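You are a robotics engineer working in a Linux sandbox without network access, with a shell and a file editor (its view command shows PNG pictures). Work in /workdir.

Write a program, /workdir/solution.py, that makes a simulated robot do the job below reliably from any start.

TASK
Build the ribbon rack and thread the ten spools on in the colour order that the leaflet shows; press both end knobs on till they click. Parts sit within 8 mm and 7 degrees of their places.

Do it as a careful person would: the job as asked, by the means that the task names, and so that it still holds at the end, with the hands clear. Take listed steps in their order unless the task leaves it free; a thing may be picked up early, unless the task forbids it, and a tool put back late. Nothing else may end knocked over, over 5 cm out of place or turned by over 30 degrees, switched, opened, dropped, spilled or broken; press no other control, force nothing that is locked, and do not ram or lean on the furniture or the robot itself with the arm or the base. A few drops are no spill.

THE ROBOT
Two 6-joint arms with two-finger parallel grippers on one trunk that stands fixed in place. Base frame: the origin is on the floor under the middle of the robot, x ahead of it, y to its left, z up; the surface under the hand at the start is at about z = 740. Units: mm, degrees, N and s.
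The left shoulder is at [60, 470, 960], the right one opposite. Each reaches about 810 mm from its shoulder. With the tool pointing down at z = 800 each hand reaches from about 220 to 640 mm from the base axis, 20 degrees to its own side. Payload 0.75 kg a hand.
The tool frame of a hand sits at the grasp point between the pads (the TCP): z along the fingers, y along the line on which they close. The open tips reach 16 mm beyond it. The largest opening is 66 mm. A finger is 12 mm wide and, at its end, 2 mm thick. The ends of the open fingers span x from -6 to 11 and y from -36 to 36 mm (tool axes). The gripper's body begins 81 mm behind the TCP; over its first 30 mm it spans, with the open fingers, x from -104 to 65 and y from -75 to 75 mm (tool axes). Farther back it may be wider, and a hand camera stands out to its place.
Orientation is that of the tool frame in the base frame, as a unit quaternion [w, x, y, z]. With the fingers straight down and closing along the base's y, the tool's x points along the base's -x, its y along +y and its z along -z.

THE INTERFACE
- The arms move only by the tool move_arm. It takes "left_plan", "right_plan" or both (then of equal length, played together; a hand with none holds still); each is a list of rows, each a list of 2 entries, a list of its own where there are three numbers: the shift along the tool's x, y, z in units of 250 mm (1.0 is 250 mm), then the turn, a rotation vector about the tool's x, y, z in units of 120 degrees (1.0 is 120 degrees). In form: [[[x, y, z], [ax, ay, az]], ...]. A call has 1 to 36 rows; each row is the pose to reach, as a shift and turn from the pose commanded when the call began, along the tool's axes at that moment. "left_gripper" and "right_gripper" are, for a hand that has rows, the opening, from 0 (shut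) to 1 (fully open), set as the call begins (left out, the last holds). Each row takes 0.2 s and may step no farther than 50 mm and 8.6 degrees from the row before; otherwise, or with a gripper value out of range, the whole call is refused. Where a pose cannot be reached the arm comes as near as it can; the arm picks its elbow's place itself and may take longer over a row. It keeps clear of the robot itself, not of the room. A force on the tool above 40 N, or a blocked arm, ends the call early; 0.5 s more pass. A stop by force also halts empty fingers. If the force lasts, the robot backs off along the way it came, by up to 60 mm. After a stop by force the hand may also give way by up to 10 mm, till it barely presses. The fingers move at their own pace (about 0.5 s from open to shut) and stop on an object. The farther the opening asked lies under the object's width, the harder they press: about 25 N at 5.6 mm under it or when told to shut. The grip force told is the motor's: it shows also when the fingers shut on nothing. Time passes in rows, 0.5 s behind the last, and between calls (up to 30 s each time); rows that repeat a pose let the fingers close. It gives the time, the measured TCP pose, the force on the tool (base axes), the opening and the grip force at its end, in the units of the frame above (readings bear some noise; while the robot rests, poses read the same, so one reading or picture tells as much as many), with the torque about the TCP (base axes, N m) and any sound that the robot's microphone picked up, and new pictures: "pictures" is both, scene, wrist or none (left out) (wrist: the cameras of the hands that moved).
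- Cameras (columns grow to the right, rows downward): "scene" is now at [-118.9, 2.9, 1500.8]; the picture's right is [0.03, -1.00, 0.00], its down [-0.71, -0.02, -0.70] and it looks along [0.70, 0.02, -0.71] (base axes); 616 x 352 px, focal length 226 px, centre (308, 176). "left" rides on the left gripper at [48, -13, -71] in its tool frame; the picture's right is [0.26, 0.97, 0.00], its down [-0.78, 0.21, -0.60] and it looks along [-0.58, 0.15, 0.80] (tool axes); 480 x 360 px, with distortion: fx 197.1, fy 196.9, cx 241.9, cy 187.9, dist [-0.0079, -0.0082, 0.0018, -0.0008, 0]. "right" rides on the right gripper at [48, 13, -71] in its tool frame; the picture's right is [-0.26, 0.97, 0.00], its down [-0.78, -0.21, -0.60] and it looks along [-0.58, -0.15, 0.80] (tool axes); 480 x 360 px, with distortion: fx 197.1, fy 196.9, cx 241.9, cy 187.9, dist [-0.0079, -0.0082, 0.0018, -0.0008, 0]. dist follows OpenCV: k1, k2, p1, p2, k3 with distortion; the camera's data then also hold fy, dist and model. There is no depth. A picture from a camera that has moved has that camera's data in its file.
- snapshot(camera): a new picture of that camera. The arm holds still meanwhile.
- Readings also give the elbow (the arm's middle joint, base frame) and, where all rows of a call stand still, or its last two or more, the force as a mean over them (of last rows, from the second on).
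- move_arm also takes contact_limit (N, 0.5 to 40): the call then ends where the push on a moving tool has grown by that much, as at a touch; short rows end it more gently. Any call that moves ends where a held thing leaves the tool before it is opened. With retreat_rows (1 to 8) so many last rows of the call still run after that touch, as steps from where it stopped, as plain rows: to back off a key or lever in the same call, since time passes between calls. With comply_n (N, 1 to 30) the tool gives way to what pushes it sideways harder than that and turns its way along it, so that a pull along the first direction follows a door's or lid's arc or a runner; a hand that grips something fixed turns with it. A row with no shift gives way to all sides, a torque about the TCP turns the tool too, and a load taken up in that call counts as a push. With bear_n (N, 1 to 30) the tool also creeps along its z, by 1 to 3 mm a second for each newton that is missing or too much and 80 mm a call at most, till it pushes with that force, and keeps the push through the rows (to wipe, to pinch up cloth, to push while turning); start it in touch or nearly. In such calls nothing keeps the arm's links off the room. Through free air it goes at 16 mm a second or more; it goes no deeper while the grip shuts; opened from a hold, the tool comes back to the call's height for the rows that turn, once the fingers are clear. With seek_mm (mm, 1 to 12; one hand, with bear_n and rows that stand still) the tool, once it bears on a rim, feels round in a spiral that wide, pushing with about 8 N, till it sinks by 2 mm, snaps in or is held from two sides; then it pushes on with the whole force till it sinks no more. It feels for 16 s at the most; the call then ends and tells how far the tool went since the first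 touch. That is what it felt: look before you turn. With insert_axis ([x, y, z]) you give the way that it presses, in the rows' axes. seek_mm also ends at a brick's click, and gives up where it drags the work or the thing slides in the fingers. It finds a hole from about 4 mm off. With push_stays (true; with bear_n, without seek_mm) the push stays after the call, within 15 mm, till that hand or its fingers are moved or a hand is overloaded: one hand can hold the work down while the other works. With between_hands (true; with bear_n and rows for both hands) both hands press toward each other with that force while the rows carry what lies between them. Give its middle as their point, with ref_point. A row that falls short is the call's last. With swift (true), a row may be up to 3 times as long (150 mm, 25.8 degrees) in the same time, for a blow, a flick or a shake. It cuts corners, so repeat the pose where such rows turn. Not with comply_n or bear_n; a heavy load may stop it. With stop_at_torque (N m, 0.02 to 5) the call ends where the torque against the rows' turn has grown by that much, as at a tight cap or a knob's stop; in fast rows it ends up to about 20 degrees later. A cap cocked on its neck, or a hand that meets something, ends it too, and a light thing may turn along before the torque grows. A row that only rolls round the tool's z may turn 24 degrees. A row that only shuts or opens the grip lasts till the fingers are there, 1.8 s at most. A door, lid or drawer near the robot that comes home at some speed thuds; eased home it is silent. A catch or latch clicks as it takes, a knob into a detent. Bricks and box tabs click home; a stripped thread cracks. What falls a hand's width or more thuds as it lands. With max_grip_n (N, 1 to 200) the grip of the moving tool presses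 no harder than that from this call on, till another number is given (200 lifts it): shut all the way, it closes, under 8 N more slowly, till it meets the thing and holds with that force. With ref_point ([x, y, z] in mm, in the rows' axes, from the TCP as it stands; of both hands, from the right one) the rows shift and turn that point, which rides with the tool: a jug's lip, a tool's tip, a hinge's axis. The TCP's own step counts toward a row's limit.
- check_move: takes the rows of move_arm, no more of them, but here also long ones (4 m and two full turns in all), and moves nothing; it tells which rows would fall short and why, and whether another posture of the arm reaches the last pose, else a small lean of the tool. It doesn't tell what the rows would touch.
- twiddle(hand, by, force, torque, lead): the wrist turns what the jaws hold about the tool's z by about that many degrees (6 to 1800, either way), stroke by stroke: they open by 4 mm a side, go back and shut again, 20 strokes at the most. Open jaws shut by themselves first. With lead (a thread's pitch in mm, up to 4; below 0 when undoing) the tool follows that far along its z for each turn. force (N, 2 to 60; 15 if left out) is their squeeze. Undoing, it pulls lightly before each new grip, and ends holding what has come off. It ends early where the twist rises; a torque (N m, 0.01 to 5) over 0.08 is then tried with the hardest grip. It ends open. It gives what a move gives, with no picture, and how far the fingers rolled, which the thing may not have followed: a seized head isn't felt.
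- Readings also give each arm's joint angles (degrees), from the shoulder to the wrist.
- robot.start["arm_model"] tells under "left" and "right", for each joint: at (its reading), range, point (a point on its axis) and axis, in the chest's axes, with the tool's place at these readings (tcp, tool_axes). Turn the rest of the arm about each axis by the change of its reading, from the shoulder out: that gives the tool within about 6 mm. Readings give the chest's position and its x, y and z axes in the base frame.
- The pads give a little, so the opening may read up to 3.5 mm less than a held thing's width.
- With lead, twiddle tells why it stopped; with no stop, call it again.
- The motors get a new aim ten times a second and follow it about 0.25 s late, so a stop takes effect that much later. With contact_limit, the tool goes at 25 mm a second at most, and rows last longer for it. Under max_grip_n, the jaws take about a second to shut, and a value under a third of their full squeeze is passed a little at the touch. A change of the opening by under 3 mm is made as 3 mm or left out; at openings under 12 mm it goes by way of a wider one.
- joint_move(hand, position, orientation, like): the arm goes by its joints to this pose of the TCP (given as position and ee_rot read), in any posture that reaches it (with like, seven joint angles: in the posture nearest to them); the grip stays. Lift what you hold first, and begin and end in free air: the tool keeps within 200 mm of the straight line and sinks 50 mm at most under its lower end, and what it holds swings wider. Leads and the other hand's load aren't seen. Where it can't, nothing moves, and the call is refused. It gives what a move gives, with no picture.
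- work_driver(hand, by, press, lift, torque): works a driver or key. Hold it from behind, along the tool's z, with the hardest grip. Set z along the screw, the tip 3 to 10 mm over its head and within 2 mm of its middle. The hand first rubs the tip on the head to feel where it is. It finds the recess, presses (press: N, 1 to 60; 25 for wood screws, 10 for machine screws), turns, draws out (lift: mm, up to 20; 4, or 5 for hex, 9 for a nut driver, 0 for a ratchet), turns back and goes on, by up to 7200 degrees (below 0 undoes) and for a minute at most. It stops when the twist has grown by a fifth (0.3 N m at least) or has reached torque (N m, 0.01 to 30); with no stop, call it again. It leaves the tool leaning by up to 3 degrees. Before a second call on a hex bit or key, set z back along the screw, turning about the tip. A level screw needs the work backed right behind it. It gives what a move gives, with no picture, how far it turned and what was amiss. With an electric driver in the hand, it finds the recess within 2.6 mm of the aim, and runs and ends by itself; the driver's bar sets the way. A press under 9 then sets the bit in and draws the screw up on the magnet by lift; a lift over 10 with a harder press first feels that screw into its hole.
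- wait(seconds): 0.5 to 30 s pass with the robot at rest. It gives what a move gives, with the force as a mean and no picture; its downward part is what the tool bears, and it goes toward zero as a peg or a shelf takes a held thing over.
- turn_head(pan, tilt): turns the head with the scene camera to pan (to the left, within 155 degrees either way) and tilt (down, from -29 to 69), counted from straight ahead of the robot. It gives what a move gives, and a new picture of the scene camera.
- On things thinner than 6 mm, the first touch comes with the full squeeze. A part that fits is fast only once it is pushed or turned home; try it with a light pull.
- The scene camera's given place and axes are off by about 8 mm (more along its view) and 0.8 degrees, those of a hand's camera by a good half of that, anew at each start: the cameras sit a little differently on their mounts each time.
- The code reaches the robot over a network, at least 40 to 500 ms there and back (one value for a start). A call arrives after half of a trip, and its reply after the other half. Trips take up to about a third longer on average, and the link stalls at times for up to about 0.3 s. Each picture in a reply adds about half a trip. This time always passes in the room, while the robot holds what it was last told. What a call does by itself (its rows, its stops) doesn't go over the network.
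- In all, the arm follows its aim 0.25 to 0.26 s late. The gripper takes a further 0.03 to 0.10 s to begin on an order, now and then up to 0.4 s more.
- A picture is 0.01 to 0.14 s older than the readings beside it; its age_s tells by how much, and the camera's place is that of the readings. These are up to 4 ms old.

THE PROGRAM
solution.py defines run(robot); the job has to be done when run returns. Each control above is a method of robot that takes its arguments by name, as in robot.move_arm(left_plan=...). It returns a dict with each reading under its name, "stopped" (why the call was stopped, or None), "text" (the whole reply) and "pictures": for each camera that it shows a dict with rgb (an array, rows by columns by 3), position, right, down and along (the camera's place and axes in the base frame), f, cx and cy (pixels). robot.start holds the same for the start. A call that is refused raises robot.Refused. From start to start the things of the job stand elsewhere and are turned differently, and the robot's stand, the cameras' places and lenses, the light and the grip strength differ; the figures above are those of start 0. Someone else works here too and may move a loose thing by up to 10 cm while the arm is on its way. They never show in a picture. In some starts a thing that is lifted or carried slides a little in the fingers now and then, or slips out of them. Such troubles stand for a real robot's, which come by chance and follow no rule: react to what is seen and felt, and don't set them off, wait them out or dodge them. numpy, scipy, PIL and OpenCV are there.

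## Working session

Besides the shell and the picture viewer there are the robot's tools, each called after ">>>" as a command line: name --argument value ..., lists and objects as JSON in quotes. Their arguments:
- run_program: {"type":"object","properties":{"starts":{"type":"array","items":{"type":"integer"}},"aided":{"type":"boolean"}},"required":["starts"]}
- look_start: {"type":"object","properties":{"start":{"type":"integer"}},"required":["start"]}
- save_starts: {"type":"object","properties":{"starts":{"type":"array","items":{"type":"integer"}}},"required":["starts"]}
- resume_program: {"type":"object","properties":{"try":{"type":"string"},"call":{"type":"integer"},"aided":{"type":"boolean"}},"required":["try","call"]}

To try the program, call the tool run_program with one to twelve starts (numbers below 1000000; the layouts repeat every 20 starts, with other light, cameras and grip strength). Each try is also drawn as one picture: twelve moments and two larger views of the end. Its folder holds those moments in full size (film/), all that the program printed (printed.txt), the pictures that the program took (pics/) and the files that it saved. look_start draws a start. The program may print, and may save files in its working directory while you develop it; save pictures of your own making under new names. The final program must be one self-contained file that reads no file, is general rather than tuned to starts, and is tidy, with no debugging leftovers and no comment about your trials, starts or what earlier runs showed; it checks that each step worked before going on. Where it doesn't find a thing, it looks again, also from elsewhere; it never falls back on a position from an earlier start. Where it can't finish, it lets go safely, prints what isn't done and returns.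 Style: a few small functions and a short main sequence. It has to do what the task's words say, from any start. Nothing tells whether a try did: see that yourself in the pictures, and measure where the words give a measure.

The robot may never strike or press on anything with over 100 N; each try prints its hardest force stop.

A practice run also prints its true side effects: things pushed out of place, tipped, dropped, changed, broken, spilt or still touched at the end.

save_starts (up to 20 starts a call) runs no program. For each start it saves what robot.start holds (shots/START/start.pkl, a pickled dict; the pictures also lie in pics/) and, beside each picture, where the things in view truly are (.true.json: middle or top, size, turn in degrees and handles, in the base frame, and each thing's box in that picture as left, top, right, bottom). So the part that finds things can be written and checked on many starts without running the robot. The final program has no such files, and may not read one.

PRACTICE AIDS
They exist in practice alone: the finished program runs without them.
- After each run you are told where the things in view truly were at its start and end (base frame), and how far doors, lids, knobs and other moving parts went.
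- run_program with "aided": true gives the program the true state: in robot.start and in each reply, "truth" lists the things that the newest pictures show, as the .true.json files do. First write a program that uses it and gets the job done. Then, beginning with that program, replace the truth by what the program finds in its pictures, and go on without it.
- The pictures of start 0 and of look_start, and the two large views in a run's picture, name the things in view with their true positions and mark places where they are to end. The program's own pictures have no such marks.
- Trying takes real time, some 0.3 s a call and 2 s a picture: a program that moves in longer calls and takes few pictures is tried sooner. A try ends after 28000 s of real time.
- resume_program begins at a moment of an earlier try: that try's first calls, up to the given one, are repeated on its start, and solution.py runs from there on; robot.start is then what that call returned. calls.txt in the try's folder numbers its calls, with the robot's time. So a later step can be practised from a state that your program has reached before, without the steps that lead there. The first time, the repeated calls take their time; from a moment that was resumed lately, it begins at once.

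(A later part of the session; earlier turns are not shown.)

```bash
cd /workdir; ls -d src_*
```

```text
src_036
src_045
```

```bash
cd /workdir && awk '/^##### fit_rod/{p=1} /^##### fit_spool/{p=0} p' runs/047_start2009/log.txt | cut -c1-220 | grep -v '^   \[' | head -120
```

```text
##### fit_rod far rod time 196.3
== pick far rod
  choose 0.2s left tool z [ 0.26 -0.   -0.97] x [-0.  1. -0.] at [ -1.29 -42.     4.83]
[66] left camera 0.8s kit:423/0.79/0.85 far:146/0.62/0.74
  [66-66] confirm ('far rod', True, array([-133.5 ,   21.31,   18.34,   -0.07,   -0.  ,    0.08]))
[67] left camera 0.6s kit:237/0.75/0.83 far:116/0.62/0.74
  [66-76] shut_on ('left', 'far rod', 9.0, array([ 0.26,  0.01, -0.97]))
[77] left camera 0.6s kit:176/0.70/0.83 far:63/0.67/0.75
    held [41.  -0.2  3.1] [57.3  -0.4  -0.29] base [ 0.1  0.2 -0. ] upr [-0.2  0.2]
[78] left camera 0.5s kit:284/0.86/0.85 far:60/0.70/0.69
    held [41.  -0.2  2.6] [57.3  -0.4  -0.29] base [-0.   0.2 -0. ] upr [-0.2  0.1]
  advance to 13: at 12.0 [-1.8 -3.6] tilt [ 0.1  0.4 -0.1] F [-12.9   4.1   1.2] 
[79] left camera 0.4s kit:253/0.79/0.85 far:58/0.71/0.68
    held [41.  -0.3  2.4] [57.3  -0.34 -0.29] base [-0.1  0.2  0. ] upr [-0.2  0.1]
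  advance to 8: at 5.6 [-0.6 -1.2] tilt [-0.   0.1 -0.2] F [-11.4   4.1   0.9] 
[80] left camera 0.6s kit:230/0.74/0.86 far:59/0.64/0.67
    held [41.  -0.3  2.3] [57.3  -0.34 -0.29] base [-0.1  0.2  0. ] upr [-0.2  0.1]
  advance to 5: at 4.5 [-0.9 -1.2] tilt [ 0.2  0.2 -0.1] F [-11.4   5.1   0.4] 
  advance to 2: at 2.2 [ 1.4 -1.3] tilt [ 0.3  0.1 -0. ] F [-12.7   4.4   0.3] 
  advance to -1: at -0.2 [ 0.5 -0.7] tilt [-0.1  0.  -0.1] F [15.7 -3.2 -4.4] 
  advance to -4: at -0.3 [ 0.8 -0.6] tilt [0.1 0.1 0.1] F [ 2.2  1.4 -5.5] 
  advance to -6: at -1.7 [0.8 1. ] tilt [0.3 0.3 0.6] F [-6.6  2.9  1.9] BLOCKED
== feel
  advance to -8: at -2.2 [0.7 0.2] tilt [0.2 0.6 0.4] F [-12.1   5.9   1.9] BLOCKED
  advance to -8: at -2.7 [ 0.9 -0.4] tilt [0.  0.4 0.5] F [1.1 0.7 0. ] BLOCKED
  advance to -8: at -5.0 [-0.  -1.5] tilt [-0.   0.3  0.4] F [-11.9   4.2   0. ] 
  [85-88] feel [-0.83  0.   -1.12]
  advance to -9: at -6.2 [-0.2 -1.4] tilt [-0.1  0.3  0.3] F [-6.   2.3  1. ] 
  advance to -12: at -8.6 [-0.1 -0.8] tilt [-0.1  0.3  0.3] F [-12.4   5.4   0.6] 
[91] left camera 0.4s kit:219/0.87/0.86 far:63/0.62/0.69
    held [41.  -0.4  3.5] [57.3  -0.4   1.55] base [-0.3 -0.7  0. ] upr [-0.2  0. ]
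  [91-104] feed 90: left 2.4
[107] left camera 0.6s kit:256/0.80/0.89 far:95/0.84/0.81
  [107-107] confirm ('far rod', True, array([42.53, 94.64, 69.09, -0.16,  0.  ,  0.05]))
== push home far rod
[109] left camera 0.6s kit:465/0.75/0.90 far:37/0.84/0.70 purple:24/0.71/0.12! red:28/0.82/0.25! yellow:29/0.72/0.20! green:20/0.60/0.14!
  [109-109] confirm ('far rod', True, array([42.88, 94.18, 68.18, -0.39, -0.  , -0.06]))
  [112-121] feed 77: left 2.2
[126] left camera 0.7s kit:414/0.84/0.89 far:62/0.66/0.65 purple:46/0.74/0.14! orange:23/0.57/0.16! green:40/0.62/0.18!
  [107-126] push_home 0.9
## checkpoint step126 call 126
##### fit_rod near rod time 303.6
== pick near rod
  choose 0.3s left tool z [ 0.  0. -1.] x [0. 1. 0.] at [ -0. -42.   5.]
[128] left camera 0.6s kit:500/0.81/0.87 near:152/0.66/0.81
  [128-128] confirm ('near rod', True, array([-189.62,   21.31,   18.45,    0.09,    0.  ,   -0.08]))
[129] left camera 0.6s kit:309/0.80/0.87 near:149/0.70/0.81
  [128-133] shut_on ('left', 'near rod', 8.7, array([-0.  ,  0.01, -1.  ]))
[134] left camera 0.7s kit:175/0.74/0.89 near:63/0.68/0.80
    held [41.2 -0.4  3.2] [57.3  -0.11  0.46] base [-0.1 -0.3 -0.1] upr [-0.2 -0.1]
[135] left camera 0.7s kit:435/0.87/0.85 near:61/0.72/0.80
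    held [41.2 -0.4  3.2] [57.3  -0.23  1.03] base [-0.1 -0.3 -0.1] upr [-0.1 -0.1]
  advance to 13: at 14.0 [-1.3 -1. ] tilt [ 0.1  0.3 -0.1] F [-9.1  3.6  2. ] 
[136] left camera 0.6s kit:427/0.77/0.85 near:61/0.85/0.79
    held [41.3 -0.4  3. ] [57.3  -0.29  1.49] base [-0.2 -0.3 -0.1] upr [-0.1 -0.1]
  advance to 8: at 8.1 [-0.8 -1.2] tilt [ 0.   0.1 -0.1] F [-9.8  3.8 -0.3] 
[137] left camera 1.1s kit:419/0.87/0.86 near:61/0.74/0.79
    held [41.3 -0.4  2.8] [57.3  -0.29  1.66] base [-0.2 -0.3 -0.1] upr [-0.1 -0.1]
  advance to 5: at 5.0 [-0.7 -0.1] tilt [-0.3 -0.  -0. ] F [-10.8   4.7   1. ] 
  advance to 2: at 1.5 [-1.2 -0.9] tilt [ 0.2 -0.2 -0. ] F [-10.9   4.7   1.3] 
  advance to -1: at -0.4 [ 0.5 -0.6] tilt [-0.2  0.1  0.2] F [-10.9   5.    1.6] 
  advance to -4: at -0.2 [ 1.5 -1.2] tilt [ 0.  -0.   0.1] F [-11.6   5.1  -0.5] 
  advance to -6: at -0.8 [ 2.4 -0.2] tilt [ 0.3 -0.   0.4] F [-4.2  3.3  2.1] BLOCKED
== feel
  advance to -7: at -1.0 [2.8 1. ] tilt [0.4 0.4 0.7] F [-11.6   8.2   1.2] BLOCKED
  advance to -7: at -1.0 [ 1.9 -0.3] tilt [0.2 0.2 0.4] F [-9.7  7.   0.5] BLOCKED
  advance to -7: at -1.0 [ 2.1 -1.3] tilt [0.2 0.2 0.2] F [-11.1   7.5   1.8] BLOCKED
  advance to -7: at -0.9 [ 2.1 -2.8] tilt [0.2 0.  0.1] F [-7.9  7.1  1.8] BLOCKED
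  advance to -7: at -1.1 [ 2.8 -1.3] tilt [0.3 0.3 0.5] F [-9.   7.   1.3] BLOCKED
  advance to -7: at -1.1 [ 2.6 -1.2] tilt [0.2 0.4 0.5] F [-10.9   8.9   0. ] BLOCKED
  advance to -7: at -1.0 [ 2.  -2.9] tilt [0.2 0.1 0.8] F [-7.2  5.6 -0.7] BLOCKED
  advance to -7: at -1.0 [ 1.7 -2.9] tilt [0.2 0.2 0.7] F [-8.8  6.3  0.8] BLOCKED
  advance to -7: at -1.2 [ 3.5 -4.7] tilt [ 0.4  0.4 -0.2] F [-8.6  7.2  1.2] BLOCKED
  advance to -7: at -1.2 [ 4.1 -4.4] tilt [0.3 0.6 0.5] F [-10.6   7.5  -0.7] BLOCKED
  advance to -7: at -1.1 [ 3.7 -3.8] tilt [0.3 0.6 0.7] F [-3.2  5.5 -1.9] BLOCKED
  advance to -7: at -1.1 [ 1.2 -1.5] tilt [0.2 0.5 0.7] F [-9.6  6.9 -0.6] BLOCKED
  advance to -7: at -1.2 [ 1.5 -2.5] tilt [0.1 0.2 0.4] F [-10.7   6.6   1.5] BLOCKED
  advance to -7: at -1.2 [ 5.4 -5.4] tilt [ 0.3 -0.1 -0.1] F [-7.6  5.3  1.9] BLOCKED
  [142-156] feel None
  advance to 25: at 22.8 [0.4 0.7] tilt [-0.4  0.1 -0.1] F [12.5 -4.5 -3.7] 
[157] left camera 1.3s kit:439/0.85/0.85 near:56/0.75/0.80
    held [41.5 -0.4  2.2] [57.3  -0.34  1.72] base [-0.1 -3.4 -0.2] upr [-0.1 -0.1]
== witness
[158] right camera 0.4s kit:438/0.89/0.89 near:105/0.85/0.72
    held [41.  -0.5  3.3] [57.19 -0.46  3.27] base [ 0.7 -1.4 -0.4] upr [-0.1  0.4]
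  advance to 13: at 13.0 [ 1.  -0.2] tilt [ 0.  -0.2 -0.1] F [-10.7   3.6   0.8] 
[160] left camera 0.7s kit:436/0.90/0.86 near:62/0.76/0.79
    held [41.3 -0.5  2.5] [57.24 -0.52  2.81] base [ 0.8 -3.1 -0.5] upr [-0.1  0.3]
  advance to 8: at 6.6 [ 0.7 -1. ] tilt [-0.1  0.2  0. ] F [-10.1   4.4   1.5] 
[161] left camera 0.5s kit:408/0.94/0.86 near:63/0.75/0.79
    held [41.5 -0.5  2.1] [57.24 -0.57  2.64] base [ 0.7 -3.4 -0.3] upr [-0.1  0.3]
  advance to 5: at 5.1 [-0.4 -1.3] tilt [-0.   0.4  0.3] F [13.  -3.5 -4.1] 
  advance to 2: at 1.7 [1.  1.8] tilt [ 0.1 -0.2 -0.2] F [-0.5  0.7 -6.8] 
  advance to -1: at 1.7 [ 0.5 -0.5] tilt [ 0.2  0.1 -0.1] F [-9.2  5.5  1.9] 
  advance to -4: at 1.6 [ 1.  -1.7] tilt [0.3 0.4 0.4] F [-10.8   6.4   1.7] BLOCKED
== feel
  advance to -4: at 1.3 [ 0.1 -3.2] tilt [0.3 0.4 0.4] F [-4.6  4.3 -0.7] BLOCKED
  advance to -4: at -2.1 [-1.4 -3. ] tilt [0.3 0.5 0.6] F [-7.3  4.8 -1. ] 
  [165-167] feel [-1.11  0.01  0.37]
  advance to -6: at -3.7 [-1.4 -0.8] tilt [ 0.3  0.2 -0.1] F [-7.7  4.2  0.5] 
  advance to -9: at -7.5 [-1.6  0.1] tilt [0.  0.3 0.2] F [-9.6  4.9  0.6] 
  advance to -12: at -11.5 [-1.1 -0. ] tilt [-0.2  0.4  0.4] F [-5.   2.1  0.4] 
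[171] left camera 1.3s kit:385/0.91/0.86 near:64/0.80/0.79
    held [41.6 -0.6  1.3] [57.24 -0.63  2.58] base [ 1.  -2.3 -0.7] upr [-0.1 -0. ]
  [171-194] feed 84: left 53.1
[197] left camera 0.9s kit:448/0.89/0.87 pink:65/0.31/0.24! near:95/0.64/0.86
  [197-197] confirm ('near rod', True, array([-42.54, 144.02,  68.9 ,   0.08,   0.  ,  -0.33]))
== push home near rod
[198] left camera 0.7s kit:598/0.84/0.84 near:35/0.94/0.72
  [198-198] confirm ('near rod', True, array([-41.55, 144.71,  68.57,   0.11,  -0.  ,  -0.35]))
  [201-215] feed 128: left 1.8
[220] left camera 0.6s kit:395/0.73/0.87 near:35/0.91/0.74
  [197-220] push_home 0.5
## checkpoint step220 call 220
```

```bash
cd /workdir && for r in 2005 2006 2009 2014; do echo "=== $r"; grep -n 'together\|squeeze\|press_knob\|shut_on.*\(knob\|rod\)\|heard' runs/047_start$r/log.txt | tail -32 | cut -c1-200; done
```

```text
=== 2005
122:  [52-58] shut_on ('left', 'far rod', 9.2, array([ 0.26,  0.  , -0.97]))
200:  [103-108] shut_on ('left', 'near rod', 9.8, array([-0.,  0., -1.]))
1145:  [577-581] shut_on ('left', 'far knob', 22.6, array([-0.01,  0.24, -0.97]))
1194:##### press_knob far rod far knob time 1259.5
1203:  [604-608] shut_on ('right', 'far knob', 22.9, array([ 0.37,  0.84, -0.39]))
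1211:  [609-613] shut_on ('left', 'far rod', 22.8, array([-0.01, -0.74, -0.67]))
1212:  [614] together F [ 2.6  5.5 -0.3] at [-0.1  0.  -0.1] F [ 4.5 -0.6 -2.2] at [-0.4  0.5  0.8]
1213:  [615] together F [ 8.2  5.3 -0.9] at [-0.1  0.  -0.3] F [ 2.5 -2.9  0.7] at [-0.6  0.6  1.7]
1215:  [616] together F [-1.6  0.3 -0.2] at [-0.1 -0.7  0.1] F [-0.7 -0.5 -0.1] at [-1.   1.   2.2]
1216:  [617] move_arm {} stopped in row 6 (left hand): the arm was blocked; the commanded pose is now the measured one :: heard: snap | stopped in row 6 (left hand): the arm was blocked; the commanded
1217:  [617] together F [-0.6 -0.9 -0.5] at [-0.7 -4.6  2.8] F [ 2.3  2.1 -1.2] at [-2.6  4.7  6.1]
1218:  [618] together F [-0.3 -1.9 -6.5] at [-0.6 -4.8  2.8] F [-2.9 -1.  -4.6] at [-2.3  4.5  6.2]
1219:  [613-618] squeeze True
1267:  [653-658] shut_on ('left', 'near knob', 22.6, array([ 0.  ,  0.26, -0.97]))
1310:##### press_knob near rod near knob time 1437.3
1325:  [679-689] shut_on ('right', 'near knob', 22.9, array([ 0.12,  0.81, -0.57]))
1336:  [690-697] shut_on ('left', 'near rod', 22.6, array([-0.07, -0.69, -0.72]))
1337:  [698] together F [ 2.   5.2 -1.9] at [-0.1 -1.1  0.3] F [ 0.9 -4.3 -3. ] at [-2.1  1.7  0.9]
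1338:  [699] move_arm {} None :: heard: snap
1339:  [699] together F [ 5.8  3.7 -2.2] at [-0.2 -1.6  0.3] F [-0.8 -5.1 -1.7] at [-2.4  2.5  1.9]
1340:  [700] together F [ 1.1 -1.3 -2. ] at [-0.3 -1.7  0.1] F [-0.1  1.5 -3.6] at [-2.1  2.6  2.7]
1341:  [697-700] squeeze True
=== 2006
932:  [474-480] shut_on ('left', 'far knob', 22.8, array([-0.01,  0.25, -0.97]))
982:##### press_knob far rod far knob time 954.0
991:  [503-507] shut_on ('right', 'far knob', 22.8, array([ 0.37,  0.84, -0.39]))
1002:  [508-515] shut_on ('left', 'far rod', 22.4, array([-0.07, -0.74, -0.67]))
1003:  [516] together F [-0.1  5.   0.3] at [-0.1  0.2 -0.1] F [ -9.9 -13.2   6.4] at [-0.2  0.9  2.4]
1004:  [517] together F [-6.3  3.6 -0.6] at [-0.4  0.6 -0.3] F [ 7.1  0.7 -2.7] at [0.1 1.2 2.8]
1006:  [518] together F [-4.6  0.1 -0.2] at [-0.2  0.5 -0.2] F [ 4.1  3.7 -2. ] at [-0.4  1.3  1.7]
1008:  [519] together F [-3.7 -0.9 -0.3] at [-0.3  0.3  0.3] F [-2.  -1.   0.5] at [-0.8  0.9  1. ]
1010:  [520] together F [-4.3 -1.3  0.5] at [-0.4  0.   1.2] F [-6.5 -5.3  3. ] at [-2.   1.8  3.4]
1012:  [521] together F [-5.4 -0.9  1. ] at [-0.5  0.2  1.7] F [-8.4 -6.9  3.7] at [-2.5  2.6  6.6]
1013:  [522] together F [ 7.   0.8 -6.5] at [0.6 1.2 1.3] F [-4.3 -4.2 -0.5] at [ 0.9  3.7 12.4]
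1014:  [515-522] squeeze False
1032:##### press_knob far rod far knob time 1037.1
1047:  [537-547] shut_on ('right', 'far knob', 22.4, array([ 0.38,  0.82, -0.44]))
1058:  [548-555] shut_on ('left', 'far rod', 22.8, array([-0.01, -0.75, -0.67]))
1059:  [556] together F [ 1.6  5.1 -3.4] at [-0.2  1.3 -0.7] F [ 1.8 -4.6  1. ] at [0.5 2.1 5.7]
1060:  [557] together F [-5.6  4.5 -2.6] at [-0.3  0.9 -0.4] F [-3.  -7.3  2. ] at [-0.1  1.6  4. ]
1062:  [558] together F [-2.1 -0.2 -0.7] at [-0.4  0.3 -0. ] F [-1.5 -1.3  0.9] at [-1.2  1.3  1.3]
1064:  [559] together F [-4.4 -0.7 -0.9] at [-0.3  0.1  0.2] F [-3.7 -2.9  1.3] at [-2.   1.3  0.8]
1066:  [560] together F [-5.6  0.8 -0.3] at [-0.7  0.1  0.2] F [-8.2 -5.7  3.5] at [-2.6  1.   1.3]
1067:  [561] move_arm {} stopped in row 6 (left hand): the arm was blocked; the commanded pose is now the measured one :: heard: snap | stopped in row 6 (left hand): the arm was blocked; the commanded
1068:  [561] together F [-3.2 -1.  -0.5] at [-1.3 -0.4  0.1] F [ 3.6  3.6 -2. ] at [-3.   3.7  6.9]
1069:  [562] together F [-8.9 -0.4 -0.6] at [-1.3 -0.8  0.1] F [-8.4 -3.5  5.8] at [-2.6  3.3  6.7]
1070:  [555-562] squeeze True
1108:  [585-590] shut_on ('left', 'near knob', 22.4, array([-0.  ,  0.26, -0.96]))
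1179:  [613-621] shut_on ('right', 'near knob', 22.4, array([ 0.15,  0.7 , -0.69]))
1222:  [644-654] shut_on ('left', 'near knob', 22.4, array([ 0.73, -0.24, -0.64]))
1320:  [706-710] shut_on ('right', 'near knob', 22.8, array([ 0.01,  0.7 , -0.71]))
1480:  [791-798] shut_on ('right', 'near knob', 20.1, array([-0.13,  0.65, -0.75]))
1673:  [899-909] shut_on ('right', 'near knob', 20.1, array([-0.08,  0.64, -0.76]))
1695:  [913-923] shut_on ('left', 'near knob', 22.4, array([ 0.27, -0.92, -0.28]))
1717:  [929-937] shut_on ('right', 'near knob', 20.1, array([ 0.7 ,  0.64, -0.3 ]))
=== 2009
159:  [66-76] shut_on ('left', 'far rod', 9.0, array([ 0.26,  0.01, -0.97]))
247:  [128-133] shut_on ('left', 'near rod', 8.7, array([-0.  ,  0.01, -1.  ]))
1018:!! [551] FAILURE in shut_on: the fingers missed the far knob @ ['shut_on']
1042:  [561-565] shut_on ('left', 'far knob', 20.1, array([ 0.26,  0.05, -0.96]))
1058:  [569-573] shut_on ('right', 'far knob', 22.9, array([-0.21,  0.97, -0.13]))
1107:##### press_knob far rod far knob time 1345.2
1115:  [600-604] shut_on ('right', 'far knob', 22.6, array([ 0.37,  0.78, -0.5 ]))
1124:  [605-610] shut_on ('left', 'far rod', 22.9, array([ 0.06, -0.74, -0.67]))
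1125:  [611] move_arm {} None :: heard: snap
1126:  [611] together F [3.6 3.1 0. ] at [ 0. -0.  0.] F [ 9.7  1.2 -4.3] at [-0.8  1.1  1.6]
1127:  [612] together F [-3.   0.7 -0.9] at [-0.1 -0.4  0. ] F [-5.6 -1.5  1. ] at [-0.6  1.2  1.4]
1128:  [610-612] squeeze True
1178:  [650-654] shut_on ('left', 'near knob', 22.6, array([ 0.  , -0.27, -0.96]))
1230:##### press_knob near rod near knob time 1514.6
1240:  [679-684] shut_on ('right', 'near knob', 22.6, array([ 0.02,  0.78, -0.63]))
1248:  [685-689] shut_on ('left', 'near rod', 22.6, array([-0.07, -0.68, -0.73]))
1249:  [690] together F [-8.4  5.3 -2.7] at [-0.1 -0.8  1. ] F [ 1.1 -3.  -3.1] at [-0.8  0.  -2.4]
1250:  [691] together F [ 9.3  1.6 -2.4] at [-0.2 -0.9  0.8] F [15.   4.6 -4.7] at [-0.7 -0.1 -2.3]
1251:  [692] move_arm {} None :: heard: snap
1252:  [692] together F [10.3  2.7  0.2] at [-0.1 -1.4  0.3] F [-0.7 -5.7 -2.3] at [-0.5  0.8 -0.6]
1253:  [693] together F [ 7.  -2.4  0.4] at [-0.1 -1.7  0.2] F [ 4.2  3.2 -0.6] at [-0.2  0.4  0.1]
1254:  [689-693] squeeze True
=== 2014
97:  [39-48] shut_on ('left', 'far rod', 10.8, array([ 0.26, -0.01, -0.97]))
241:  [123-128] shut_on ('left', 'near rod', 10.8, array([ 0.,  0., -1.]))
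957:  [510-515] shut_on ('left', 'far knob', 22.2, array([-0.  , -0.26, -0.97]))
973:  [518-522] shut_on ('right', 'far knob', 22.4, array([ 0.77,  0.23, -0.6 ]))
1099:##### press_knob far rod far knob time 1142.2
1108:  [580-585] shut_on ('right', 'far knob', 22.6, array([ 0.28,  0.77, -0.58]))
1119:  [586-593] shut_on ('left', 'far rod', 22.4, array([ 0.06, -0.75, -0.66]))
1120:  [594] together F [-18.5  11.5   0.8] at [-0.4 -2.   0.4] F [ 3.8 -4.  -2.5] at [-2.4  1.  -0.9]
1121:  [595] move_arm {} None :: heard: snap
1122:  [595] together F [-2.8  4.4 -1.1] at [-0.6 -2.5 -0. ] F [-8.1 -9.1  0.9] at [-2.6  1.9  2. ]
1123:  [596] together F [ 8.  -3.8  0. ] at [-0.2 -2.1 -0.4] F [-10.3  -4.7   1.9] at [-2.4  1.9  2.3]
1124:  [593-596] squeeze True
1170:  [631-635] shut_on ('left', 'near knob', 22.4, array([ 0.  , -0.26, -0.97]))
1213:##### press_knob near rod near knob time 1306.6
1225:  [656-663] shut_on ('right', 'near knob', 23.0, array([ 0.02,  0.77, -0.64]))
1238:  [664-673] shut_on ('left', 'near rod', 22.6, array([-0.07, -0.68, -0.73]))
1239:  [674] together F [ 1.8  2.8 -2.1] at [ 0.  -0.3  0.1] F [-0.8 -4.4 -1.8] at [-0.7  0.5 -0.4]
1240:  [675] move_arm {} None :: heard: snap
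1241:  [675] together F [ 5.1  1.  -4.2] at [ 0.  -0.2  0.2] F [ 0.7 -2.8 -1.7] at [-1.5  1.8  0.3]
1242:  [676] together F [ 0.9 -1.8 -3.2] at [-0.1  0.   0.3] F [ 1.8  0.5 -1. ] at [-1.7  1.8  0.4]
1243:  [673-676] squeeze True
```

```bash
cd /workdir && grep -h '== hand over' runs/03[5-7]*/log.txt runs/047*/log.txt | sort | uniq -c; grep -h '^!!' runs/03[67]*/log.txt runs/047*/log.txt | sed 's/\[[0-9]*\]//' | cut -c1-130 | sort | uniq -c; cat mock.py; du -sh runs; df -h /workdir | tail -1
```

```text
      4 == hand over far knob
      7 == hand over knob
      7 == hand over near knob
      2 == hand over pink spool
     32 == hand over tie bar
      1 !!  FAILURE in confirm: the grey spool is not where it should be @ ['confirm']
      2 !!  FAILURE in confirm: the knob is not where it should be @ ['confirm']
      1 !!  FAILURE in confirm: the near knob is not where it should be @ ['confirm']
      2 !!  FAILURE in confirm: the rod is not where it should be @ ['confirm']
      8 !!  FAILURE in find: the rod is nowhere to be seen @ ['find']
      1 !!  FAILURE in fit_knob: no hand reaches there @ ['fit_knob', 'thread', 'enter', 'bring', 'best']
      1 !!  FAILURE in fit_knob: the arm was stopped on its way @ ['fit_knob', 'thread', 'enter', 'bring', 'pick', 'inspect', 'travel']
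      3 !!  FAILURE in fit_knob: the far knob did not click @ ['fit_knob', 'press_knob']
      1 !!  FAILURE in fit_knob: the far knob did not click @ ['fit_knob']
      2 !!  FAILURE in fit_knob: the knob missed the rod @ ['fit_knob', 'thread', 'withdraw']
      6 !!  FAILURE in fit_knob: the near knob missed the rod @ ['fit_knob', 'thread', 'withdraw']
      1 !!  FAILURE in fit_rod: the near rod does not go in @ ['fit_rod', 'enter']
      1 !!  FAILURE in fit_spool: the pink spool missed the rod @ ['fit_spool', 'thread', 'withdraw']
      2 !!  FAILURE in fit_tie: no hand reaches there @ ['fit_tie', 'thread', 'insert', 'bring', 'best']
      7 !!  FAILURE in grasp: the fingers missed the knob @ ['grasp']
      1 !!  FAILURE in push_home: a rod does not go all the way in @ ['push_home']
      1 !!  FAILURE in shut_on: the fingers missed the far knob @ ['shut_on']
"""Kinematic dry run of the planner on the layouts: mock.py LAYOUT [first step]"""
from devtools import *
import json, types
import main as m
from main import *
NOISE = float(os.environ.get('NOISE', 0))
def truth(n):
    things = {}
    for f in glob.glob(f'/workdir/shots/{n}/pics/*.true.json'):
        for t in json.load(open(f))['things']: things.setdefault(t['name'], t)
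    return things
class Robot:
    class Refused(Exception): pass
    def __init__(s, n):
        s.start = pickle.load(open(f'/workdir/shots/{n}/start.pkl', 'rb')); s.state = dict(s.start, pictures={}, stopped=None, text=''); s.calls = 0; s.width = 0
    def move_arm(s, **kw):
        s.calls += 1
        for side in ('left', 'right'):
            if side + '_plan' in kw:
                T = Arm.read_pose(types.SimpleNamespace(side=side), s.state); row = kw[side + '_plan'][-1]
                T = T @ pose(np.array(row[0]) * 250, np.array(row[1]) * 120)
                s.state[side + '_position'] = T[:3, 3]; s.state[side + '_ee_rot'] = np.roll(Rotation.from_matrix(T[:3, :3]).as_quat(), 1)
            if side + '_gripper' in kw: s.state[side + '_opening'] = kw[side + '_gripper'] * 66 or s.width
        return dict(s.state, pictures={side: 1 for side in ('left', 'right') if 'pictures' in kw and side + '_plan' in kw})
    def joint_move(s, **kw): return s.state
def dry(n, first=0, shift=None, verbose=True, last=99):
    robot = Robot(n); bench = Bench(robot); things = truth(n); out = []
    say = lambda *a: out.append(' '.join(str(x) for x in a))
    c = np.array([t for k, t in things.items() if 'red' in k][0]['centre']); kit = np.r_[np.round((c[:2] - (554, -161)) / 50) * 50, 0] + (475.25, 157.85, 749)
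    move = np.zeros(3) if shift is None else np.r_[shift, 0] + (475.25, 157.85, 749) - kit
    bench.belief.put(bench.kit, pose(kit + move), spread(0, 0))
    u, t = things['white upright'], things['white tie bar']
    bench.belief.put(bench.upright, pose(np.array(u['centre']) - 48.5 * Z + move, (u['yaw'] + 90) * Z), spread(0, 0))
    bench.belief.put(bench.tie, pose(np.array(t['centre']) + move, (t['yaw'] + 90) * Z) @ turned(X, t['tilt']), spread(0, 0))
    for p in bench.parts: p.shapes = p.model
    for arm in bench.arms: arm.follow(arm.glide([PARKED]))
    m.friction = lambda a, d: 0 * a
    def look(self, arm): arm.shot = None; return types.SimpleNamespace(present=self.parts + [self.kit], absent=[], tally=lambda p: (1, 1))
    Bench.look = look; m.borne = lambda *a: True; m.squeeze = lambda a, b: setattr(bench.left, 'clicked', True); Arm.press = lambda *a: True
    def shut_on(bench, arm, part, hold, width, *a):
        robot.width = width; O['shut_on'](bench, arm, part, hold, width, *a); robot.width = 0
        if part.parent is not bench.kit and 'hand' not in part.parent.name: say(f'clamp{arm.side[0].upper()} z{arm.tool.pose[:3, 2].round(1)} at{hold[:3, 3].round()} strain{strain(arm.angles):.1f} q{arm.angles[1:3].round()}')
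    def grasp(bench, arm, part, hold, width, *a):
        O['grasp'](bench, arm, part, hold, width, *a)
        if a and a[0] < SPARE: say('TIGHT')
        if NOISE: part.local = part.local @ stepped(NOISE * np.random.normal(size=6) * spread((1, .2, 1), (.7, 1.5, .7)))
        k = np.argmin([abs((part.symmetries @ g) - hold).sum((1, 2)).min() for g in part.grips])
        say(f'{arm.side[0].upper()}:w{width:g},z{(arm.tool.pose[:3, 2]).round(1)}'.replace(' ', ''))
    def stance_costs(*a): c = O['stance_costs'](*a); say(f'st{c.min():.1f}' + (f'/{c.argmin() // 4}' if len(c) == 20 else '')); return c
    m.grasp, m.stance_costs, m.shut_on = grasp, stance_costs, shut_on
    for k, (name, step, *args) in enumerate(leaflet(bench)[1:last]):
        t0 = time.time(); out.clear()
        if k < first:
            if step is fit_upright: bench.belief.attach(bench.upright, bench.base); bench.upright.local = pose(SLOT_FLOOR * Z)
            if step is fit_rod: args[0].local = pose(21 * Y); hang(bench, args[0], 0, 0)
            if step is fit_spool: args[1].parent = args[0].hole; args[1].local = pose((51 - ROD_LENGTH) * Y); hang(bench, args[0], 0, 0)
            if step is fit_tie:
                bench.belief.attach(bench.tie, bench.upright); bench.tie.local = pose((0, -129.5, 65))
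                for rod in bench.rods: hang(bench, rod, 0, 0, 22.6)
            continue
        try: step(bench, *args)
        except Failure as f: say('FAILURE', f); print(n, name, *out, traceback.extract_tb(f.__traceback__)[-3].name, traceback.extract_tb(f.__traceback__)[-2].name); return
        if verbose: print(n, name, *out, f'({time.time() - t0:.0f}s)', flush=True)
    print(n, 'calls', robot.calls)
O = dict(grasp=m.grasp, stance_costs=m.stance_costs, shut_on=m.shut_on)
if __name__ == '__main__':
    for n in sys.argv[1].split(','):
        n, *shift = map(int, n.split(':')); print('shift', shift) if shift else 0; dry(n, int(sys.argv[2]) if len(sys.argv) > 2 else 0, shift or None, last=int(sys.argv[3]) + 2 if len(sys.argv) > 3 else 99)
1.1G	runs
/dev/vda        252G  2.7G   79G   4% /
```

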